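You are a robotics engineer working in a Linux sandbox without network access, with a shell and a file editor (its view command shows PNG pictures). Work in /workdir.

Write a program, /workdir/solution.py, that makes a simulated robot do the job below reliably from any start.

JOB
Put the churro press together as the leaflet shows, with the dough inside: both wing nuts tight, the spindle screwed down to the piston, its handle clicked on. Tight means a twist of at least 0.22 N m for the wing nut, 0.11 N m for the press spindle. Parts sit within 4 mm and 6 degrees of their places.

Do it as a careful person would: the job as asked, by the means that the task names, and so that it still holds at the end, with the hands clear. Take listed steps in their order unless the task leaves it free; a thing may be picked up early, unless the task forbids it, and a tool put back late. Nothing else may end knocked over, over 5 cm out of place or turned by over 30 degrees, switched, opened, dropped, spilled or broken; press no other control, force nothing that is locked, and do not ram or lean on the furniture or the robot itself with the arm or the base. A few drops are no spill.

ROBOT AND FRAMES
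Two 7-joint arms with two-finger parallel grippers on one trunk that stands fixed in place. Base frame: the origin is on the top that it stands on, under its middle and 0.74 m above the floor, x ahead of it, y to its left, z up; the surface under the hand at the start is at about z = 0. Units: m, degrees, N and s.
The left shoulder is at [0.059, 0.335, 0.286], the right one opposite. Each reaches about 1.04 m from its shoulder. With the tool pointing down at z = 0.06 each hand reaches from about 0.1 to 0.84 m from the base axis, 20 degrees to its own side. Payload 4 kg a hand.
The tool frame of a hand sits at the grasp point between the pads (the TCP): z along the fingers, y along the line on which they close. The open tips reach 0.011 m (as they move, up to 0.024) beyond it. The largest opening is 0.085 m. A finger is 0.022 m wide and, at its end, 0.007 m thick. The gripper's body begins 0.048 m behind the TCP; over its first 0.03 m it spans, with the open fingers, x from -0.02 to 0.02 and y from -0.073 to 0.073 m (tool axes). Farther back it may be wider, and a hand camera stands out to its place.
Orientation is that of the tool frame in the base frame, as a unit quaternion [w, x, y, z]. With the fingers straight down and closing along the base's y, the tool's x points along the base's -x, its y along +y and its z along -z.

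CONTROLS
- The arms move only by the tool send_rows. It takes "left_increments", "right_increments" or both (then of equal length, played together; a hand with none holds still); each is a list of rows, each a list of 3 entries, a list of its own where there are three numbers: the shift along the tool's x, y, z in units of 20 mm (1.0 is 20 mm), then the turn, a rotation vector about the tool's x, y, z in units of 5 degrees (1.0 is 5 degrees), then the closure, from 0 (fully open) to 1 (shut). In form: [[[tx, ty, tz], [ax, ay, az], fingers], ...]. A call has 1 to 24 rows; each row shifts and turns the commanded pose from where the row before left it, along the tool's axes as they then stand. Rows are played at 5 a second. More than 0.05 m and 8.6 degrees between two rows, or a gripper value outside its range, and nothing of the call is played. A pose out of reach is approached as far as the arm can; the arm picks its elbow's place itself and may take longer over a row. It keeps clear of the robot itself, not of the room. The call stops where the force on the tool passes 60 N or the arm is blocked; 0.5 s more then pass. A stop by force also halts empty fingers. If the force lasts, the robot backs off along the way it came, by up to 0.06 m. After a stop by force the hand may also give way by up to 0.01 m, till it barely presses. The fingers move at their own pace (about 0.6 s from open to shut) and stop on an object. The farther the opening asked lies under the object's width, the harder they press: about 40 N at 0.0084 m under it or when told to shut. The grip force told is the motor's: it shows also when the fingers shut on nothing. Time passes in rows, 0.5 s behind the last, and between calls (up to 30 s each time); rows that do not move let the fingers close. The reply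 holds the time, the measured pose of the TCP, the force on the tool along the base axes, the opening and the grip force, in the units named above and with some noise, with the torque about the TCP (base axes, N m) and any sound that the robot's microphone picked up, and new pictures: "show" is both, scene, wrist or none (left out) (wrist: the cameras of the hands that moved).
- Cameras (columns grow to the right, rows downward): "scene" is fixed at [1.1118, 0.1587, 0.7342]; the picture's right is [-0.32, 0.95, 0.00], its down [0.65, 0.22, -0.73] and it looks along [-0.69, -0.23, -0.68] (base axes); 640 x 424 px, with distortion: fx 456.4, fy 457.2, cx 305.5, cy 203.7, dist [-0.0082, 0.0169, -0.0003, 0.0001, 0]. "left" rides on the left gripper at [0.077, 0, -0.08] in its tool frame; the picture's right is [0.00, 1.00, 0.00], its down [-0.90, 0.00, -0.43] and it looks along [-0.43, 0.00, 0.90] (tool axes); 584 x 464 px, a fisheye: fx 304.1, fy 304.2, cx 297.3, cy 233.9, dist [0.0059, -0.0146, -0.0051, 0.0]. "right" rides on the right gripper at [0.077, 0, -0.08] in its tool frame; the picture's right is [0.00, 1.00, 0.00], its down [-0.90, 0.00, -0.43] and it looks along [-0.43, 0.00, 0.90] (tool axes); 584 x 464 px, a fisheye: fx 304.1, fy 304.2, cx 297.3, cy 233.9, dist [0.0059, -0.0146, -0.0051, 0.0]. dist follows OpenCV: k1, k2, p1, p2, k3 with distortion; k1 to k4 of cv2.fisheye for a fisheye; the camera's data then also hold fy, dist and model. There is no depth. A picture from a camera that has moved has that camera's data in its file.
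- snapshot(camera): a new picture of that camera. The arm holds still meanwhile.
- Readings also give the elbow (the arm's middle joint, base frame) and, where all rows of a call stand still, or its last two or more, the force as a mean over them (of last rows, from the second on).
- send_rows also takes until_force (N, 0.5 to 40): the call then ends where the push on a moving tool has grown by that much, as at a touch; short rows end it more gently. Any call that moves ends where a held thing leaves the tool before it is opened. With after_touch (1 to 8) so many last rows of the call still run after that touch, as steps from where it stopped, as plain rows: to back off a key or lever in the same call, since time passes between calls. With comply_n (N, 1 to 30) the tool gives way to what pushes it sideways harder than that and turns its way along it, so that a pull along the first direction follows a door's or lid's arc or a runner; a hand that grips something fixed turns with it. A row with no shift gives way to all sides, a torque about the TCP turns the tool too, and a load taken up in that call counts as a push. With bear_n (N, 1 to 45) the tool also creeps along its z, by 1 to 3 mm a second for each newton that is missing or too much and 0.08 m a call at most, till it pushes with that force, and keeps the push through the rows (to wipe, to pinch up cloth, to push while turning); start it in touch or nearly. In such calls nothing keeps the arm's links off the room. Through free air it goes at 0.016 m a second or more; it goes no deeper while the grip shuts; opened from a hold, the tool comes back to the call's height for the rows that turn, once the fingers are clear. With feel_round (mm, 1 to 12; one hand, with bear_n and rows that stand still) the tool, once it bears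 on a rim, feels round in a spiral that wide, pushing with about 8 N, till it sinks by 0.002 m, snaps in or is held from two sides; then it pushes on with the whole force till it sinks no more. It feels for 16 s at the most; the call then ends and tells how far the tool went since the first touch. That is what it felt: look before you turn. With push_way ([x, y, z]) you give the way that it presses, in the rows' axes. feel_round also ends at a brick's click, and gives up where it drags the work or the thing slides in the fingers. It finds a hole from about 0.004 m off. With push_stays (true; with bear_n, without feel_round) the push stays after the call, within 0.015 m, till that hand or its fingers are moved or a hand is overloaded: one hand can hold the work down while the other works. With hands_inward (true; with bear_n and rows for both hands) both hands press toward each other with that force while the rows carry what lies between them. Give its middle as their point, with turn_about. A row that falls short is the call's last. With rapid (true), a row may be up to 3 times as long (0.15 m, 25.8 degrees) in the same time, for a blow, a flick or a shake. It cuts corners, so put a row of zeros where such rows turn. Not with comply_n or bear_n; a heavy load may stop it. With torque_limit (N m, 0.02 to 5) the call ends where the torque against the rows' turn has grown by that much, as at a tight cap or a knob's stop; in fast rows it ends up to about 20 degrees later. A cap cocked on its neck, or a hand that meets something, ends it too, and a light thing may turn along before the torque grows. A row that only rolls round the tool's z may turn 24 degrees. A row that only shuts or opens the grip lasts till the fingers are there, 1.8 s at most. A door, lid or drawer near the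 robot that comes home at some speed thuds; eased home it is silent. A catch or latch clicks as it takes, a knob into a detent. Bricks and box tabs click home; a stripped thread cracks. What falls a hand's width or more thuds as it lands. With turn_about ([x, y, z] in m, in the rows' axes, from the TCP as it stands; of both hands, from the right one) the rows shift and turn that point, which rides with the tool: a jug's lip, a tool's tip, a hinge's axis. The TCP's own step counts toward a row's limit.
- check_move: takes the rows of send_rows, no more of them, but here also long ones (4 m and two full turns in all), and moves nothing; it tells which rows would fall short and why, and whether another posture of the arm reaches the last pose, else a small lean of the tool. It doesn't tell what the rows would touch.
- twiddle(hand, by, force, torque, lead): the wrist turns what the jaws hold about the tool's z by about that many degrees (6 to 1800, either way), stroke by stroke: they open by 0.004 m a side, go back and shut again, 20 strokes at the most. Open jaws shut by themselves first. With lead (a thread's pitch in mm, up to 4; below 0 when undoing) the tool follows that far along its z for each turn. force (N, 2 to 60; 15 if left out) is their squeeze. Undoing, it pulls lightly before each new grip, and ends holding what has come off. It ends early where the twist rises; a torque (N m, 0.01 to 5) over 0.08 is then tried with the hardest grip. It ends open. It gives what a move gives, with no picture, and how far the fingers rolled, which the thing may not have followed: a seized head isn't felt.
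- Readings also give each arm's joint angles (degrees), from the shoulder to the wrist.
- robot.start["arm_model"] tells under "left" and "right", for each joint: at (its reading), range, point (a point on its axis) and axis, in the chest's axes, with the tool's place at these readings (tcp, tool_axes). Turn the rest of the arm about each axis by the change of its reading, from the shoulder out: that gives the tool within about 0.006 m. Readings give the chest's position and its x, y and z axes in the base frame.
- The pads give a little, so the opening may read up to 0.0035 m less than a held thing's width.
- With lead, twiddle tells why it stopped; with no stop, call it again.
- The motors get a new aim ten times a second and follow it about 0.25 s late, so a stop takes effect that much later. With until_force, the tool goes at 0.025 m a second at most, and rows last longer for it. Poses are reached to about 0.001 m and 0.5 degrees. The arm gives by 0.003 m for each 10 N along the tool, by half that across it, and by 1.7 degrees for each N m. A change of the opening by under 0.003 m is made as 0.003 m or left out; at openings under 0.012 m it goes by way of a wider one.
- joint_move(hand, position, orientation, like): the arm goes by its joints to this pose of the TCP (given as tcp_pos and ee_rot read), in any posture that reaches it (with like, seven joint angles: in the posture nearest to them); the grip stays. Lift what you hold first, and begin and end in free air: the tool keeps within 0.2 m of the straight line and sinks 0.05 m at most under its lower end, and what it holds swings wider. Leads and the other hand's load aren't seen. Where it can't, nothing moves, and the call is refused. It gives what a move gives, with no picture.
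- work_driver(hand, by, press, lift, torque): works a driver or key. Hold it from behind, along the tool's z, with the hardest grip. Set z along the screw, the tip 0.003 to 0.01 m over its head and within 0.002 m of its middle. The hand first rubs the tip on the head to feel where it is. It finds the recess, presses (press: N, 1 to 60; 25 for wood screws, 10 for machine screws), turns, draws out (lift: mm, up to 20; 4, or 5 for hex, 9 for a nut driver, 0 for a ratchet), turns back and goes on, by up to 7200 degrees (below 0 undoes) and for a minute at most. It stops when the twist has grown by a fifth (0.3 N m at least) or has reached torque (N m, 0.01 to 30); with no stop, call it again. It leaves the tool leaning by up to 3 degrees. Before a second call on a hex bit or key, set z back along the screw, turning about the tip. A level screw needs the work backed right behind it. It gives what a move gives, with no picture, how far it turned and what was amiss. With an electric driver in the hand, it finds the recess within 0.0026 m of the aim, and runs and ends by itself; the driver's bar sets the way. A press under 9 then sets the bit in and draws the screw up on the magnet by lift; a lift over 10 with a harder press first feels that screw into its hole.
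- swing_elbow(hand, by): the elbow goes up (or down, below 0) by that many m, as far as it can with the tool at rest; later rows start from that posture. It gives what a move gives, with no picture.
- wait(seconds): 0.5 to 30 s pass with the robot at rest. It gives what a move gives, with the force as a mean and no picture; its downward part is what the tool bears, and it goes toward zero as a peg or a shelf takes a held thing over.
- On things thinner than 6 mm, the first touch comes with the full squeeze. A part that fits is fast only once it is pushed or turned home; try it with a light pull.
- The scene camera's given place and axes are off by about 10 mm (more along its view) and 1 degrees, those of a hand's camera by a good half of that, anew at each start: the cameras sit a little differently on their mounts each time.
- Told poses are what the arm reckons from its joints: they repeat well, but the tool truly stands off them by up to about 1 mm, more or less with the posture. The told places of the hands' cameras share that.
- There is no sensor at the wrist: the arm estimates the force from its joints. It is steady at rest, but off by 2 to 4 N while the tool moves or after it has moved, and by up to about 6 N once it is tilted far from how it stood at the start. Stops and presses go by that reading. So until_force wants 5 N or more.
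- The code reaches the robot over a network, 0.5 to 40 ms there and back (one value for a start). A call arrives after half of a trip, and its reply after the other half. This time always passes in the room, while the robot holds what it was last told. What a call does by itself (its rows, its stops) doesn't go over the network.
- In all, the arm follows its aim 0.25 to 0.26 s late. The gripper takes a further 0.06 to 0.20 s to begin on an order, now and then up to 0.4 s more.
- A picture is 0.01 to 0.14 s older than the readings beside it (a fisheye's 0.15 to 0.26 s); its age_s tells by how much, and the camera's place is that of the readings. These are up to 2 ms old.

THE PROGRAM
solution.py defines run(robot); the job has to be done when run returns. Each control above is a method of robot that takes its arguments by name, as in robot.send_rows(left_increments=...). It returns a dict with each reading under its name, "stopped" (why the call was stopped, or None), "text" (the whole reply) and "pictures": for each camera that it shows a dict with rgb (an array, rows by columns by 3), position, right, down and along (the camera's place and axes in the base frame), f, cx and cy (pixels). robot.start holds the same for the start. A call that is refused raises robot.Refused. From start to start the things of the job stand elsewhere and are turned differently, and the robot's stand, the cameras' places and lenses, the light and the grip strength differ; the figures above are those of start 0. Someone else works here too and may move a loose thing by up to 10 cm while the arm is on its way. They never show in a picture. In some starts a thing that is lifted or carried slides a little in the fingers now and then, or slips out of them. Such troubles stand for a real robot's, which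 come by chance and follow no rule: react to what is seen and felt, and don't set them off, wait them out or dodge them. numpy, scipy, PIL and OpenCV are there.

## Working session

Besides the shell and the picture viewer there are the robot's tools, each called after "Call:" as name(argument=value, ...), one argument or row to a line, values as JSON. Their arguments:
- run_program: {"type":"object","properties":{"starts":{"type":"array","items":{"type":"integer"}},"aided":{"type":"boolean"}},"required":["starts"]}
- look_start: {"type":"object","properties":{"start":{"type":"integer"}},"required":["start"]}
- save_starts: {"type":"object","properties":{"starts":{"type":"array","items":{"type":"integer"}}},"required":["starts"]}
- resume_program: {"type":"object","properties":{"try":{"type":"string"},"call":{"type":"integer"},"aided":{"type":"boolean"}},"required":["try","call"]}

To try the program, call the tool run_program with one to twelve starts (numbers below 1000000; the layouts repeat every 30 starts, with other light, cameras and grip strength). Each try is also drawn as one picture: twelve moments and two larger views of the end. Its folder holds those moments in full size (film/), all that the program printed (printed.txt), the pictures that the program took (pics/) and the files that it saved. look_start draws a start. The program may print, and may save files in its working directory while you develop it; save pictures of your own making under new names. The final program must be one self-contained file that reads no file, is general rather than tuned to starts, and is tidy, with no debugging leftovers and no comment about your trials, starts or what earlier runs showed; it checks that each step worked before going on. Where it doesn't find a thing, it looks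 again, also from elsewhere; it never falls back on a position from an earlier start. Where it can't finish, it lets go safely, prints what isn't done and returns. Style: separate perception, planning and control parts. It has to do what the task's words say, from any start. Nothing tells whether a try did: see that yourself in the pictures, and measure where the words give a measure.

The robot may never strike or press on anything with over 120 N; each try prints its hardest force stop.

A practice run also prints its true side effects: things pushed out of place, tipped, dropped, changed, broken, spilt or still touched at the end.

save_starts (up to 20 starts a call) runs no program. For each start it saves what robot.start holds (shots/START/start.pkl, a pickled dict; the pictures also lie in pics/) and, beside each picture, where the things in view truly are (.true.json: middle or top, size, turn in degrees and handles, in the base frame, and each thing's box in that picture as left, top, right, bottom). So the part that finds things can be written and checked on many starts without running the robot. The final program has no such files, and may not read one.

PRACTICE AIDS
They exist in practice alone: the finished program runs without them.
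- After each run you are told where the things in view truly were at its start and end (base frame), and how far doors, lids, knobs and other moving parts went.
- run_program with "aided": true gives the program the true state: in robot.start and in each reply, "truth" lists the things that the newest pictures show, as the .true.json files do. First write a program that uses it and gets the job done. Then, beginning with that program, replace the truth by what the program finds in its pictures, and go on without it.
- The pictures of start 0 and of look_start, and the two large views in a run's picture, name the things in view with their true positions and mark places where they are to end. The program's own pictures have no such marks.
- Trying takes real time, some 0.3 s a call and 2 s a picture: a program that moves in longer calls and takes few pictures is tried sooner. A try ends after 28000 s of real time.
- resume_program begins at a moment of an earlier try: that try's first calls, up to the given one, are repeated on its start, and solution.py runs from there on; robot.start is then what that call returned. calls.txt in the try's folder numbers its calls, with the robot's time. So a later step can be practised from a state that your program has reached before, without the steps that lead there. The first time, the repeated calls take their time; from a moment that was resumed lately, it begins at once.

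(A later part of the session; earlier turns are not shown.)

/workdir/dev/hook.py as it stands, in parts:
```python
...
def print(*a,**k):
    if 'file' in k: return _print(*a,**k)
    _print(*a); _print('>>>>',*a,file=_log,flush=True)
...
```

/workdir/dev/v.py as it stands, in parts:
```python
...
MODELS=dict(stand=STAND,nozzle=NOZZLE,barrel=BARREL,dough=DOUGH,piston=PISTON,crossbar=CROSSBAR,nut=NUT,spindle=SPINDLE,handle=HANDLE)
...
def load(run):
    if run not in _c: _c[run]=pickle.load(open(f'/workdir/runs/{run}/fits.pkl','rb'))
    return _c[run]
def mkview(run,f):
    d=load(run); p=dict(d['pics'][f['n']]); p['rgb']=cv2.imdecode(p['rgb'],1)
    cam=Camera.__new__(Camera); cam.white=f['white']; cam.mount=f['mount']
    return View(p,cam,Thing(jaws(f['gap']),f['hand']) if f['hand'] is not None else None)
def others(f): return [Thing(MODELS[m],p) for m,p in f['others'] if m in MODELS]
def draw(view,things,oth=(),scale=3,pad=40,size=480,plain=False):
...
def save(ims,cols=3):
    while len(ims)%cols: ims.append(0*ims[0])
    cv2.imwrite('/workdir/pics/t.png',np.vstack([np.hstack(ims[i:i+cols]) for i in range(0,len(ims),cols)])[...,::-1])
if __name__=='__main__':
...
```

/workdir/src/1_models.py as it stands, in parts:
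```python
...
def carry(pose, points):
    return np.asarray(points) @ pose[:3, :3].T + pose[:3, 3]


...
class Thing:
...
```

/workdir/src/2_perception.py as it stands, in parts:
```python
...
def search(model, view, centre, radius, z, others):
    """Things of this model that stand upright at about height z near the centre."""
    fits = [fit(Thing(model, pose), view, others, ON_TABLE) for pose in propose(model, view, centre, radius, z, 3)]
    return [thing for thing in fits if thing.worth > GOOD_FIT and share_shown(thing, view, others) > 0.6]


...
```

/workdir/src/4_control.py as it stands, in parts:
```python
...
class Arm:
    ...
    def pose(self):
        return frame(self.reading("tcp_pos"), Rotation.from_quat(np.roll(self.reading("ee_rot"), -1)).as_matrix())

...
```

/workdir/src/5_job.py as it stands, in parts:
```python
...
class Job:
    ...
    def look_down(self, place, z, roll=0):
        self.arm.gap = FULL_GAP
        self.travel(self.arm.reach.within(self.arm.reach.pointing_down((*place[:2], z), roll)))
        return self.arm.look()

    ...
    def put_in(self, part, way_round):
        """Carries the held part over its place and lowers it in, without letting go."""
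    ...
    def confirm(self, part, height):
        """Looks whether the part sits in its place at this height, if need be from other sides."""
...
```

```bash
cd /workdir; cat > dev/stats.py <<'EOF'
import sys; sys.path.insert(0,'/workdir/dev')
from v import *
import os,collections
def runs(*pre): return sorted(os.path.basename(r) for p in pre for r in glob.glob(f'/workdir/runs/{p}_*'))
def err(f,pose=None):
    t=f['truth']; m=MODELS[f['model']]; pose=f['pose'] if pose is None else pose
    if not t: return 99
    return norm(carry(pose,(0,0,m.height/2))[:2]-t['centre'][:2])*1e3+0.5*abs(pose[2,3]-t['foot_top_z'][0])*1e3
if __name__=='__main__':
    G=collections.defaultdict(list); FP=collections.defaultdict(list)
    for run in runs(*sys.argv[1:]):
        best={}
        for f in load(run)['fits']:
            k=(f['n'],f['model'],f['where'],tuple(f['truth']['centre']) if f['truth'] else 0)
            if err(f)<7:
                if k not in best or f['worth']>best[k]['worth']: best[k]=f
            elif f['worth']>0.5 and f['truth'] and 'calibrate' not in f['where']: FP[f['model'],f['where']].append((round(f['worth'],2),run[9:],f['n']))
        for f in best.values(): G[f['model'],f['where']].append((round(f['worth'],2),run[9:],f['n']))
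    for k in sorted(G):
        v=sorted(G[k]); print(k,len(v),'med',v[len(v)//2][0],' '.join(f'{a}@{b}:{c}' for a,b,c in v[:4]))
    print('FALSE')
    for k in sorted(FP):
        v=sorted(FP[k])[::-1]; print(k,len(v),' '.join(f'{a}@{b}:{c}' for a,b,c in v[:5]))
EOF
python dev/stats.py 022
```

```text
('barrel', 'confirm.see_part') 11 med 0.91 0.8600000143051147@25:54 0.8600000143051147@5:55 0.8799999952316284@8:55 0.8899999856948853@4:55
('barrel', 'fit_part.take') 11 med 0.8 0.699999988079071@22:40 0.75@16:41 0.7900000214576721@27:40 0.7900000214576721@4:40
('barrel', 'line_up.see_load') 22 med 0.79 0.6499999761581421@20:46 0.7099999785423279@5:49 0.7200000286102295@5:46 0.7400000095367432@20:49
('barrel', 'line_up.see_part') 44 med 0.9 0.7799999713897705@27:70 0.7900000214576721@5:67 0.800000011920929@0:97 0.8100000023841858@25:86
('barrel', 'survey.search') 26 med 0.82 0.7099999785423279@10:18 0.7400000095367432@5:15 0.75@22:38 0.7599999904632568@16:39
('barrel', 'take.see_load') 11 med 0.8 0.6600000262260437@16:45 0.7300000190734863@22:44 0.7699999809265137@20:44 0.7900000214576721@4:44
('crossbar', 'confirm.see_part') 11 med 0.92 0.7900000214576721@10:121 0.8299999833106995@5:118 0.8399999737739563@12:119 0.9100000262260437@20:131
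('crossbar', 'fit_part.take') 13 med 0.95 0.7900000214576721@0:110 0.8100000023841858@10:106 0.8199999928474426@27:103 0.8199999928474426@4:103
('crossbar', 'line_up.see_load') 24 med 0.89 0.550000011920929@25:135 0.6000000238418579@25:128 0.6299999952316284@5:112 0.6399999856948853@10:112
('crossbar', 'line_up.see_part') 22 med 0.92 0.7699999809265137@5:318 0.7799999713897705@12:293 0.8299999833106995@20:317 0.8299999833106995@25:322
('crossbar', 'survey.search') 31 med 1.0 0.2199999988079071@2:51 0.8100000023841858@2:40 0.8199999928474426@5:98 0.8700000047683716@2:34
('crossbar', 'take.see_load') 13 med 0.81 0.5799999833106995@4:107 0.6299999952316284@27:107 0.7099999785423279@0:114 0.7699999809265137@16:132
('dough', 'confirm.see_part') 11 med 0.72 0.6399999856948853@5:76 0.6399999856948853@8:76 0.6499999761581421@22:76 0.6899999976158142@0:75
('dough', 'fit_part.take') 11 med 0.97 0.9100000262260437@10:63 0.949999988079071@5:60 0.9599999785423279@22:60 0.9599999785423279@25:59
('dough', 'line_up.see_load') 22 med 0.7 0.6299999952316284@4:67 0.6399999856948853@20:70 0.6499999761581421@8:67 0.6600000262260437@0:66
('dough', 'survey.search') 48 med 0.98 0.8999999761581421@22:38 0.9200000166893005@10:41 0.9200000166893005@5:38 0.9300000071525574@2:49
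('dough', 'take.see_load') 11 med 0.67 0.6200000047683716@0:64 0.6200000047683716@20:65 0.6299999952316284@16:66 0.6399999856948853@10:68
('handle', 'confirm.see_part') 18 med 0.72 0.3799999952316284@10:454 0.4399999976158142@25:449 0.49000000953674316@5:401 0.5199999809265137@22:400
('handle', 'fit_part.take') 28 med 0.46 0.38999998569488525@12:378 0.38999998569488525@27:392 0.38999998569488525@27:416 0.4099999964237213@4:392
('handle', 'line_up.see_load') 18 med 0.68 0.38999998569488525@10:445 0.4099999964237213@10:448 0.5099999904632568@25:399 0.550000011920929@25:413
('handle', 'survey.search') 78 med 0.89 0.6899999976158142@10:360 0.699999988079071@4:390 0.7200000286102295@22:305 0.7200000286102295@4:414
('handle', 'take.see_load') 8 med 0.86 0.46000000834465027@8:386 0.7099999785423279@10:443 0.8299999833106995@25:438 0.8399999737739563@20:397
('nozzle', 'confirm.see_part') 11 med 0.86 0.7900000214576721@22:35 0.800000011920929@20:35 0.8100000023841858@12:36 0.8199999928474426@16:36
('nozzle', 'fit_part.take') 12 med 0.93 0.8899999856948853@8:20 0.8999999761581421@5:20 0.9200000166893005@10:23 0.9200000166893005@2:21
('nozzle', 'line_up.see_load') 23 med 0.89 0.8399999737739563@10:32 0.8399999737739563@5:26 0.8399999737739563@8:26 0.8500000238418579@20:29
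('nozzle', 'line_up.see_part') 22 med 0.78 0.0@0:48 0.0@12:50 0.0@16:50 0.0@22:49
('nozzle', 'survey.search') 24 med 0.92 0.7900000214576721@12:16 0.8100000023841858@2:16 0.8299999833106995@20:15 0.8299999833106995@5:15
('nozzle', 'take.see_load') 12 med 0.91 0.8500000238418579@8:24 0.8700000047683716@5:24 0.8799999952316284@2:25 0.8799999952316284@20:24
('nut', 'confirm.see_part') 40 med 0.75 0.3400000035762787@27:215 0.5400000214576721@10:246 0.5699999928474426@20:219 0.6200000047683716@25:223
('nut', 'fit_part.take') 24 med 0.77 0.3400000035762787@27:125 0.5@8:123 0.550000011920929@8:131 0.7200000286102295@0:130
('nut', 'grip_on_press.see_part') 16 med 0.79 0.4000000059604645@10:271 0.7099999785423279@27:240 0.7400000095367432@10:152 0.75@20:155
('nut', 'line_up.see_load') 44 med 0.78 0.4000000059604645@10:141 0.5199999809265137@0:237 0.550000011920929@16:247 0.5600000023841858@16:250
('nut', 'survey.search') 97 med 0.85 0.5799999833106995@2:40 0.6800000071525574@2:40 0.7300000190734863@2:34 0.75@10:132
('nut', 'take.see_load') 22 med 0.72 0.6200000047683716@22:234 0.6600000262260437@5:231 0.6800000071525574@0:235 0.6800000071525574@8:135
('piston', 'confirm.see_part') 11 med 0.89 0.8100000023841858@10:99 0.8500000238418579@20:96 0.8600000143051147@5:96 0.8700000047683716@27:96
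('piston', 'fit_part.take') 11 med 0.9 0.7699999809265137@4:81 0.8700000047683716@20:81 0.8899999856948853@27:81 0.8899999856948853@8:81
('piston', 'line_up.see_load') 22 med 0.75 0.6100000143051147@10:90 0.6600000262260437@10:93 0.6600000262260437@8:90 0.6800000071525574@4:87
('piston', 'survey.search') 49 med 0.87 0.6700000166893005@20:79 0.7300000190734863@12:80 0.7300000190734863@2:16 0.7699999809265137@20:15
('piston', 'take.see_load') 11 med 0.88 0.75@5:85 0.75@8:85 0.8100000023841858@4:85 0.8299999833106995@25:84
('spindle', 'confirm.see_part') 13 med 0.76 0.6499999761581421@20:387 0.6899999976158142@20:323 0.7200000286102295@5:381 0.7300000190734863@10:434
('spindle', 'fit_part.take') 11 med 0.72 0.6000000238418579@20:308 0.6800000071525574@5:309 0.6899999976158142@0:317 0.6899999976158142@22:307
('spindle', 'grip_on_press.see_part') 2 med 0.82 0.7599999904632568@20:327 0.8199999928474426@0:334
('spindle', 'line_up.see_load') 22 med 0.76 0.6499999761581421@22:316 0.6899999976158142@0:326 0.6899999976158142@22:313 0.699999988079071@20:317
('spindle', 'line_up.see_part') 18 med 0.79 0.0@10:445 0.0@25:396 0.0@25:440 0.0@25:443
('spindle', 'survey.search') 41 med 0.8 0.5799999833106995@20:306 0.6800000071525574@12:99 0.6800000071525574@5:307 0.7300000190734863@20:111
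('spindle', 'take.see_load') 11 med 0.73 0.6299999952316284@5:313 0.6399999856948853@0:321 0.6800000071525574@20:312 0.7200000286102295@10:366
('stand', 'see_stand.fitted') 349 med 0.93 0.3700000047683716@16:111 0.7300000190734863@4:215 0.7400000095367432@5:67 0.7599999904632568@5:415
('stand', 'use.calibrate') 23 med 0.86 0.5400000214576721@12:14 0.5600000023841858@4:9 0.5799999833106995@10:7 0.5899999737739563@20:11
FALSE
('barrel', 'survey.search') 19 0.7300000190734863@2:38 0.699999988079071@27:18 0.699999988079071@2:51 0.6399999856948853@12:16 0.6100000143051147@10:18
('crossbar', 'survey.search') 2 0.6100000143051147@2:36 0.5600000023841858@25:78
('dough', 'take.see_load') 1 0.7099999785423279@16:66
('handle', 'survey.search') 52 0.9100000262260437@25:432 0.8799999952316284@27:131 0.8799999952316284@25:78 0.8600000143051147@27:406 0.8500000238418579@27:123
('nozzle', 'survey.search') 3 0.5799999833106995@27:15 0.550000011920929@25:14 0.5299999713897705@16:16
('nut', 'survey.search') 49 0.699999988079071@5:15 0.6800000071525574@25:14 0.6700000166893005@27:15 0.6499999761581421@5:18 0.6499999761581421@27:18
('piston', 'survey.search') 4 0.5400000214576721@4:18 0.5299999713897705@2:44 0.5299999713897705@10:21 0.5@25:17
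('spindle', 'survey.search') 53 0.6899999976158142@25:114 0.6800000071525574@5:15 0.6700000166893005@2:49 0.6700000166893005@2:44 0.6600000262260437@8:18
```

```bash
cd /workdir; sed -i 's/round(f\[.worth.\],2)/round(float(f["worth"]),2)/g' dev/stats.py; python dev/v.py 022_start16 111:stand 022_start10 141:nut 445:handle 022_start25 128:crossbar 022_start4 67:dough 022_start5 76:dough 022_start10 90:piston 022_start22 316:spindle 022_start20 46:barrel; python - <<'EOF'
import sys; sys.path.insert(0,'/workdir/dev')
from stats import *
ims=[]
for run,n,m in [('25',432,'handle'),('27',131,'handle'),('25',78,'handle'),('2',38,'barrel'),('27',18,'barrel'),('5',15,'nut'),('25',114,'spindle'),('5',15,'spindle'),('2',36,'crossbar')]:
    run='022_start'+run
    f=max([f for f in load(run)['fits'] if f['n']==n and f['model']==m and err(f)>7],key=lambda f:f['worth'])
    im=draw(mkview(run,f),[Thing(MODELS[m],f['pose'])],others(f),size=360); cv2.putText(im,f"{run[4:]} {n} {m} {f['worth']:.2f}",(4,14),0,0.5,(255,255,0)); ims.append(im)
import shutil; shutil.copy('/workdir/pics/t.png','/workdir/pics/t1.png'); save(ims)
EOF
```

```text
(no output)
```

View /workdir/pics/t1.png

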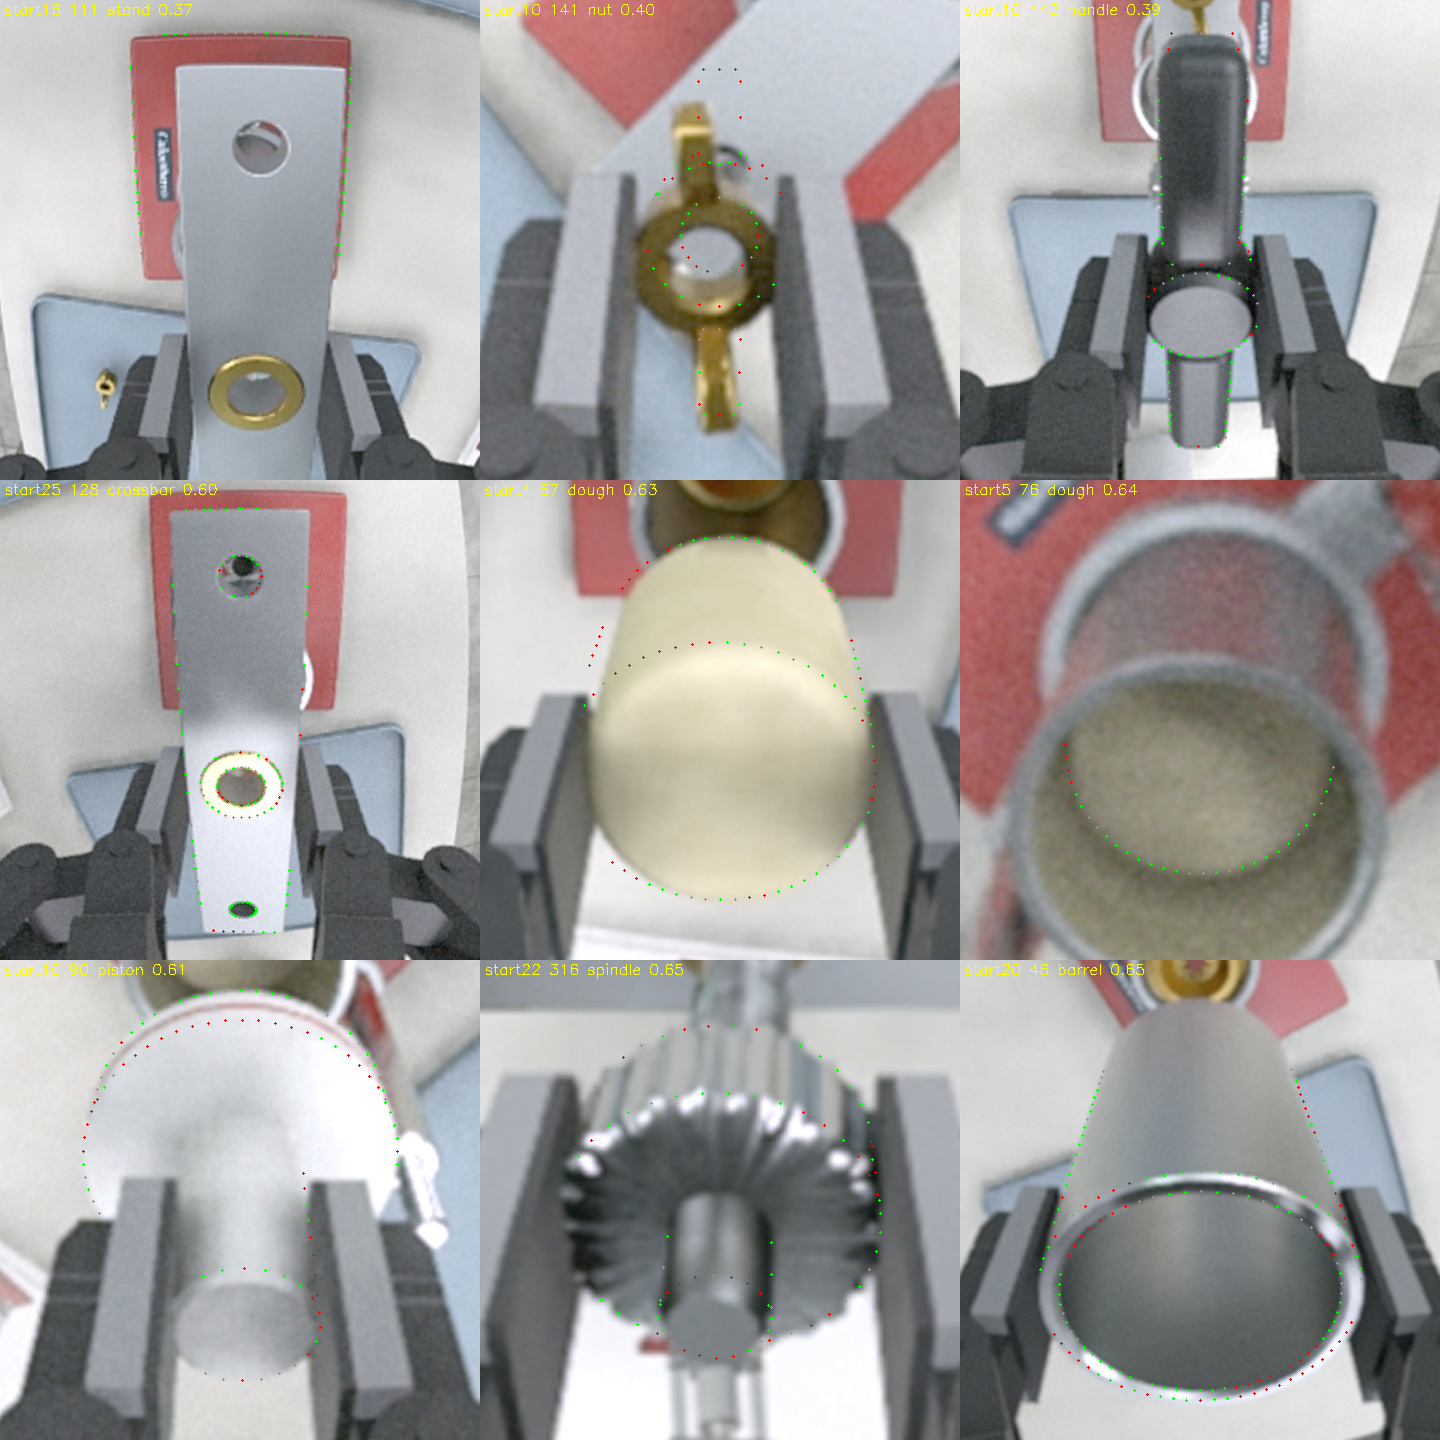

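View /workdir/pics/t.png

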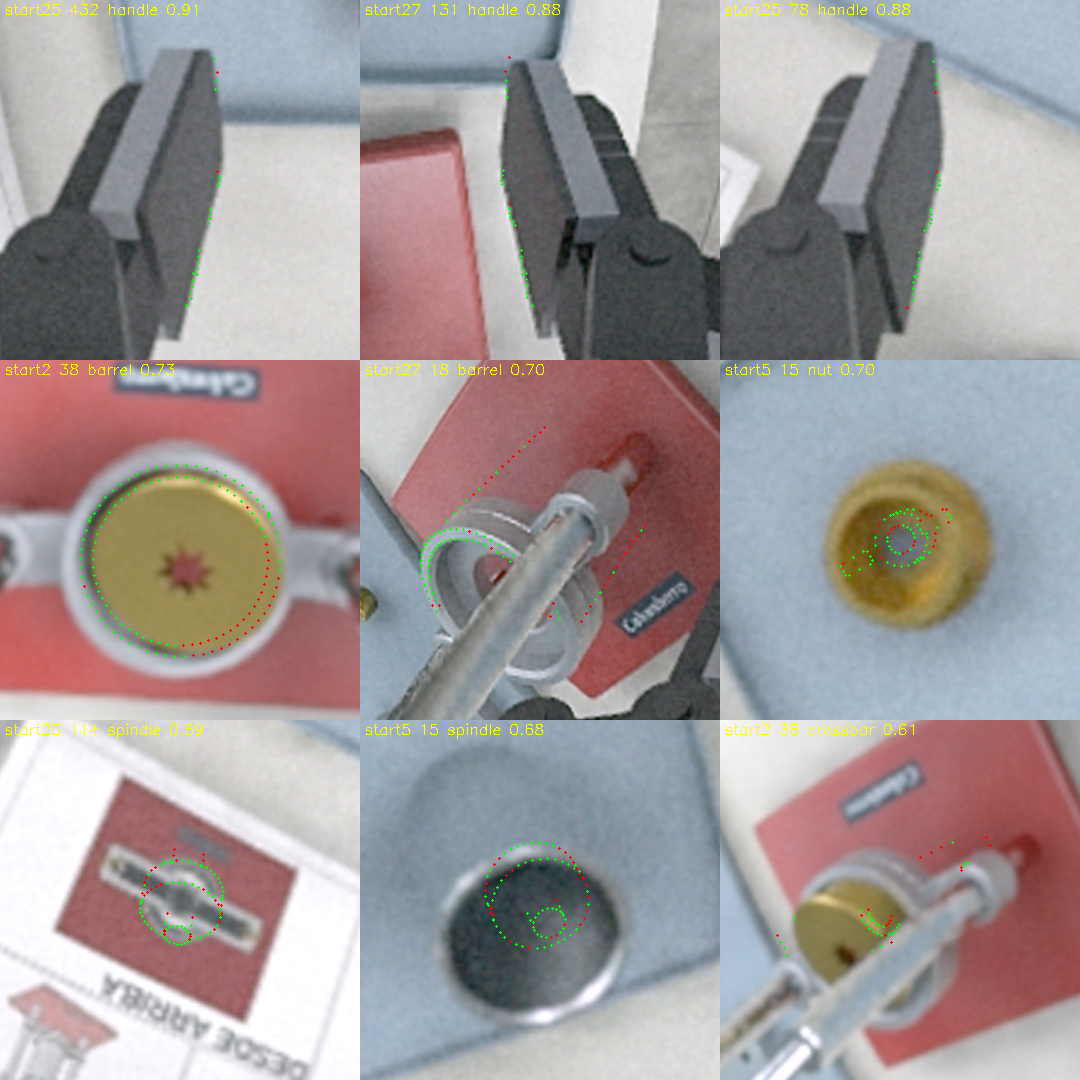

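```bash
cd /workdir; cat > dev/ins.sh <<'EOF'
for d in runs/$1_*; do echo -n "${d#runs/}: "; awk '/put_in.lower/{l++} /put_in.press/{p++} /confirm.look_down|look_down.travel/{c++} /tighten_/{t++} /^>>>>/{ if ($NF=="done") {printf "%s%s(%d%s) ", $2,"", l, p?"+f"p:""; l=0;p=0;t=0} else printf "[!] "}' $d/log.txt; echo; done
EOF
sh dev/ins.sh 022; for r in 0 10 16; do grep -h -E "tighten|screw.roll.*stopped|twist|click|snap[^s]|heard" runs/022_start$r/log.txt | sed -e 's/stopped in row/ST/' | awk '{s=""; for(i=1;i<=NF;i++) if($i ~ /^T-?[0-9]/) s=$i; if ($4 ~ /twist/) printf "%s ", s; else if ($0 ~ /ST/) printf "\n%s STOP %s %s: ", $1,$4,s; else if ($4 ~ /click/) printf "\n%s", substr($0,1,190)}'; echo; done; grep -h -o "heard.*" runs/022_*/log.txt | sort | uniq -c
```

```text
022_start0: nozzle:(1) barrel:(1) dough:(1) [!] piston:(1) crossbar:(1) first(1) second(1) spindle:(1) handle:(1+f1) 
022_start10: nozzle:(1) barrel:(1) dough:(1) piston:(1) crossbar:(1) [!] first(1) second(1) spindle:(1) handle:(1) 
022_start12: nozzle:(1) barrel:(1) dough:(1) piston:(1) crossbar:(1) first(1+f1) second(1+f1) spindle:(1) [!] [!] [!] [!] [!] [!] 
022_start16: nozzle:(1) barrel:(1) dough:(1) piston:(1) [!] crossbar:(1) first(1) second(1+f1) spindle:(1) [!] [!] [!] [!] [!] [!] 
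022_start2: [!] [!] 
022_start20: nozzle:(1) barrel:(1) dough:(1) piston:(1) crossbar:(1) first(1) second(1+f1) spindle:(1) handle:(1) 
022_start22: nozzle:(1) barrel:(1) dough:(1) piston:(1) crossbar:(1) first(1) second(1+f1) spindle:(1) handle:(1+f1) 
022_start25: nozzle:(1) barrel:(1) dough:(1) piston:(1) [!] crossbar:(3+f3) first(1+f1) second(1) spindle:(1) [!] handle:(4+f3) 
022_start27: nozzle:(1) barrel:(1) dough:(1) piston:(1) crossbar:(1) [!] first(1) second(1) spindle:(1) [!] [!] [!] [!] [!] [!] 
022_start4: nozzle:(1) barrel:(1) dough:(1) piston:(1) crossbar:(1) first(1) second(1) spindle:(1) [!] [!] [!] [!] [!] [!] 
022_start5: nozzle:(1) barrel:(1) dough:(1) piston:(1) crossbar:(1) first(1+f1) second(1) spindle:(1) handle:(1) 
022_start8: nozzle:(1) barrel:(1) dough:(1) piston:(1) crossbar:(1) [!] first(1) second(1) spindle:(1) [!] handle:(1) 

177 STOP screw.roll.play T0.01: 
210 STOP screw.roll.play T-0.21: T0.18 T0.31 T0.33 T0.45 T0.52 
300 STOP screw.roll.play T-0.19: T0.41 T0.53 T0.63 T0.75 
382 STOP screw.roll.play T0.17: T0.51 T0.5 T0.45 T0.46 
420 STOP click.lower.play T0.06: 
421 t713 L click.press.play 8 bear_n=14 p[550.9, -53.5, 279.5] y141 J7 -4 J3 -14 e0.57 F[-1.1, 3.4, 13.2] T0.08 g0.0/30.1  heard: snap
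422 t714 L click.rise.play 4  p[550.6, -53.7, 317.4] y141 J7 -3 J3 -14 e0.57 F[-0.3, -0.6, -0.6] T0.06 g0.0/32.1  
423 t715 L click.rise.go_by_joints joint_move  p[550.8, -53.4, 317.4] y141 J7 -3 J3 -14 e0.57 F[-0.3, -0.6, -0.5] T0.07 g0.0/32.6  

204 STOP screw.roll.play T0.05: T0.27 T0.23 T0.18 T0.09 T0.16 T0.07 T-0.01 T-0.05 T-0.11 T-0.18 T-0.07 T-0.02 T0.24 T0.37 T0.36 
238 STOP screw.roll.play T-0.33: T0.41 T0.65 
323 STOP screw.roll.play T-0.18: T0.14 T0.02 T0.08 T-0.01 T-0.11 T-0.04 T-0.04 T-0.15 T-0.14 T-0.17 T0.02 T0.16 T0.31 T0.21 T0.49 
422 STOP screw.roll.play T-0.12: T0.25 T0.6 T0.21 T0.5 
461 STOP click.lower.play T-0.04: 
462 t722 L click.press.play 8 bear_n=14 p[472.4, 10.2, 281.2] y142 J7 1 J3 -0 e0.65 F[-2.0, 3.1, 15.2] T-0.03 g0.0/31.2  
463 t724 L click.press.play 8 bear_n=24 p[472.4, 10.3, 281.1] y142 J7 1 J3 -0 e0.65 F[-3.7, 4.5, 24.3] T-0.04 g0.0/31.3  
464 t726 L click.press.play 8 bear_n=34 p[471.9, 10.8, 280.1] y142 J7 0 J3 -0 e0.65 F[-5.6, 7.5, 34.1] T-0.1 g0.0/31.0  heard: snap
465 t728 L click.rise.play 5  p[472.6, 9.9, 321.3] y142 J7 1 J3 -0 e0.65 F[0.8, 0.5, -1.3] T-0.18 g0.0/32.6  
466 t729 L click.rise.go_by_joints joint_move  p[472.6, 9.9, 321.4] y142 J7 1 J3 -0 e0.65 F[0.6, 0.3, -1.1] T-0.2 g0.0/33.0  

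224 STOP screw.roll.play T-0.01: T0.32 T0.37 T0.32 T0.46 
311 STOP screw.roll.play T-0.24: T0.08 T0.28 T0.28 T0.44 
388 STOP screw.roll.play T-0.25: T0.24 T0.3 T0.22 T0.43 
      7 heard: snap
```

```bash
cd /workdir; cat > dev/tight.py <<'EOF'
import glob,sys,re
for p in sorted(glob.glob(f'/workdir/runs/{sys.argv[1]}_*/log.txt')):
    L=[l for l in open(p) if re.match(r'\d+ t',l)]; out=[]; n=0
    T=lambda l: float(re.search(r' T(-?[\d.]+) g',l).group(1)); G=lambda l: re.search(r' g([\d.]+)/([\d.]+)',l).groups()
    for a,b in zip(L,L[1:]):
        if 'twist' in a: n+=1
        if 'twist' in a and 'let_go' in b: out.append(f"[{n} steps {T(a):.2f}-{T(b):.2f}={T(a)-T(b):.2f} g{G(a)[0]}/{G(a)[1]}]"); n=0
    print(p.split('/')[3][4:],*out)
EOF
python dev/tight.py 022; sed -n '/^204 /,/^242 /p' runs/022_start10/log.txt | cut -c1-170 | grep -v "tighten_nut.roll"
```

```text
start0 [5 steps 0.52--0.19=0.71 g16.4/39.9] [4 steps 0.75-0.23=0.52 g16.4/39.9] [4 steps 0.46-0.13=0.33 g29.6/39.9]
start10 [15 steps 0.36--0.05=0.41 g16.1/40.4] [2 steps 0.65-0.00=0.65 g16.4/41.3] [15 steps 0.49--0.02=0.51 g16.1/40.8] [4 steps 0.50--0.01=0.51 g29.1/40.9]
start12 [2 steps 0.51--0.19=0.70 g16.8/36.1] [3 steps 0.73--0.02=0.75 g16.3/35.9] [4 steps 0.41--0.04=0.45 g29.1/35.8]
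start16 [4 steps 0.46--0.05=0.51 g16.8/30.1] [4 steps 0.44--0.14=0.58 g16.4/30.4] [4 steps 0.43--0.10=0.53 g29.2/29.6]
start2
start20 [2 steps 0.53-0.04=0.49 g16.3/37.7] [1 steps 0.71-0.10=0.61 g16.3/37.4] [4 steps 0.54-0.00=0.54 g29.3/37.5]
start22 [15 steps 0.03-0.03=0.00 g16.8/39.1] [3 steps 0.72-0.03=0.69 g16.3/39.6] [3 steps 0.71-0.01=0.70 g16.3/40.4] [4 steps 0.53--0.02=0.55 g29.2/40.3]
start25 [2 steps 0.63-0.10=0.53 g16.8/31.6] [3 steps 0.77-0.09=0.68 g16.8/32.4] [4 steps 0.65-0.11=0.54 g29.3/32.0]
start27 [2 steps 0.59-0.08=0.51 g16.5/40.5] [3 steps 0.63-0.00=0.63 g16.5/40.7] [4 steps 0.47-0.01=0.46 g29.7/41.0]
start4 [2 steps 0.70-0.13=0.57 g17.2/32.4] [3 steps 0.54--0.01=0.55 g16.4/32.2] [4 steps 0.35--0.12=0.47 g29.3/32.7]
start5 [16 steps 0.76-0.04=0.72 g16.7/37.9] [2 steps 0.47--0.02=0.49 g16.3/39.0] [4 steps 0.31--0.15=0.46 g29.3/38.1]
start8 [2 steps 0.49--0.08=0.57 g16.4/43.1] [6 steps 0.40--0.04=0.44 g16.4/42.2] [4 steps 0.29--0.01=0.30 g29.2/43.2]
204 t333 L screw.roll.play 15 torque_limit=0.35 p[508.8, 49.7, 218.7] y98 J7 75 J3 51 e0.60 F[-0.2, 3.9, -1.3] T0.05 g16.1/40.9 stopped in row 15 (left hand): the torque 
206 t334 L twist.rest.play 1  p[509.0, 48.6, 218.4] y90 J7 81 J3 50 e0.60 F[-1.7, 2.4, -0.1] T0.27 g16.4/41.2  
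208 t336 L twist.rest.play 1  p[508.8, 48.5, 218.4] y82 J7 88 J3 47 e0.61 F[-2.0, 0.0, -1.0] T0.23 g16.7/40.7  
210 t338 L twist.rest.play 1  p[508.9, 48.6, 218.4] y79 J7 91 J3 46 e0.61 F[-2.8, -1.1, -0.8] T0.18 g16.7/41.8  
212 t339 L twist.rest.play 1  p[508.9, 48.7, 218.4] y76 J7 93 J3 46 e0.61 F[-2.3, 1.2, -0.6] T0.09 g16.7/40.5  
214 t340 L twist.rest.play 1  p[508.8, 48.3, 218.3] y73 J7 96 J3 45 e0.61 F[-2.2, 0.3, -1.5] T0.16 g16.7/40.5  
216 t342 L twist.rest.play 1  p[508.8, 48.6, 218.3] y70 J7 99 J3 44 e0.61 F[-2.5, 0.3, -1.3] T0.07 g16.7/41.0  
218 t343 L twist.rest.play 1  p[509.0, 48.9, 218.3] y67 J7 102 J3 44 e0.61 F[-2.1, 2.1, -1.3] T-0.01 g16.7/41.1  
220 t345 L twist.rest.play 1  p[508.9, 48.8, 218.3] y64 J7 105 J3 43 e0.61 F[-3.1, 0.4, -0.4] T-0.05 g16.4/41.3  
222 t346 L twist.rest.play 1  p[509.1, 49.1, 218.2] y61 J7 107 J3 42 e0.61 F[-2.1, 0.4, -1.7] T-0.11 g16.4/40.6  
224 t348 L twist.rest.play 1  p[509.3, 49.5, 218.2] y58 J7 110 J3 42 e0.62 F[-1.5, 1.1, -0.4] T-0.18 g16.1/40.9  
226 t349 L twist.rest.play 1  p[509.3, 49.7, 218.1] y55 J7 112 J3 41 e0.62 F[-1.1, 0.9, -1.2] T-0.07 g15.5/40.5  
228 t350 L twist.rest.play 1  p[509.4, 49.7, 218.1] y52 J7 114 J3 40 e0.62 F[1.3, 0.5, -1.5] T-0.02 g16.1/40.9  
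230 t352 L twist.rest.play 1  p[509.3, 49.5, 218.1] y49 J7 117 J3 39 e0.62 F[0.4, -0.5, -1.1] T0.24 g16.1/40.6  
232 t353 L twist.rest.play 1  p[509.3, 49.5, 218.1] y46 J7 120 J3 38 e0.62 F[-0.2, -0.3, -0.9] T0.37 g16.1/40.7  
234 t355 L twist.rest.play 1  p[509.2, 49.5, 218.1] y44 J7 122 J3 37 e0.62 F[0.9, -0.4, -2.0] T0.36 g16.1/40.4  
235 t356 L let_go.set_fingers.play 1  p[510.2, 49.3, 218.2] y43 J7 123 J3 38 e0.62 F[1.5, -0.2, -2.0] T-0.05 g50.8/0.0  
236 t359 L screw.roll.play 8  p[509.6, 48.9, 218.9] y-137 J7 -35 J3 84 e0.52 F[0.2, 2.1, -2.3] T-0.05 g51.2/0.0  
237 t360 L grip.set_fingers.play 1  p[509.3, 49.2, 218.5] y-137 J7 -35 J3 84 e0.52 F[-0.8, 2.6, -2.0] T0.18 g16.1/40.8  
238 t361 L screw.roll.play 13 torque_limit=0.35 p[509.3, 49.2, 218.5] y-139 J7 -34 J3 83 e0.53 F[0.8, 2.6, -0.5] T-0.33 g16.1/40.7 stopped in row 2 (left hand): the torqu
240 t363 L twist.rest.play 1  p[509.3, 49.3, 218.5] y-145 J7 -27 J3 82 e0.53 F[2.3, -2.9, -0.3] T0.41 g16.1/40.7  
242 t364 L twist.rest.play 1  p[509.3, 49.3, 218.5] y-153 J7 -20 J3 81 e0.53 F[1.3, -3.3, 0.6] T0.65 g16.4/41.3  
```

```bash
cd /workdir; python - <<'EOF'
import sys; sys.path.insert(0,'/workdir/dev')
from stats import *
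ims=[]
for run,n,m in [('5',390,'handle'),('20',397,'handle'),('22',234,'nut'),('0',235,'nut'),('5',313,'spindle'),('10',366,'spindle'),('5',85,'piston'),('0',64,'dough'),('20',111,'spindle')]:
    run='022_start'+run
    f=max([f for f in load(run)['fits'] if f['n']==n and f['model']==m],key=lambda f:f['worth'])
    im=draw(mkview(run,f),[Thing(MODELS[m],f['pose'])],others(f),size=480); cv2.putText(im,f"{run[4:]} {n} {m} {f['worth']:.2f}",(4,14),0,0.5,(255,255,0)); ims.append(im)
save(ims)
import json
for t in json.load(open(glob.glob('/workdir/shots/0/pics/*scene.true.json')[0])) : 
    print(t) if isinstance(t,str) else print(t['name'],t.get('size'))
EOF
```

```text
time_s
things
```

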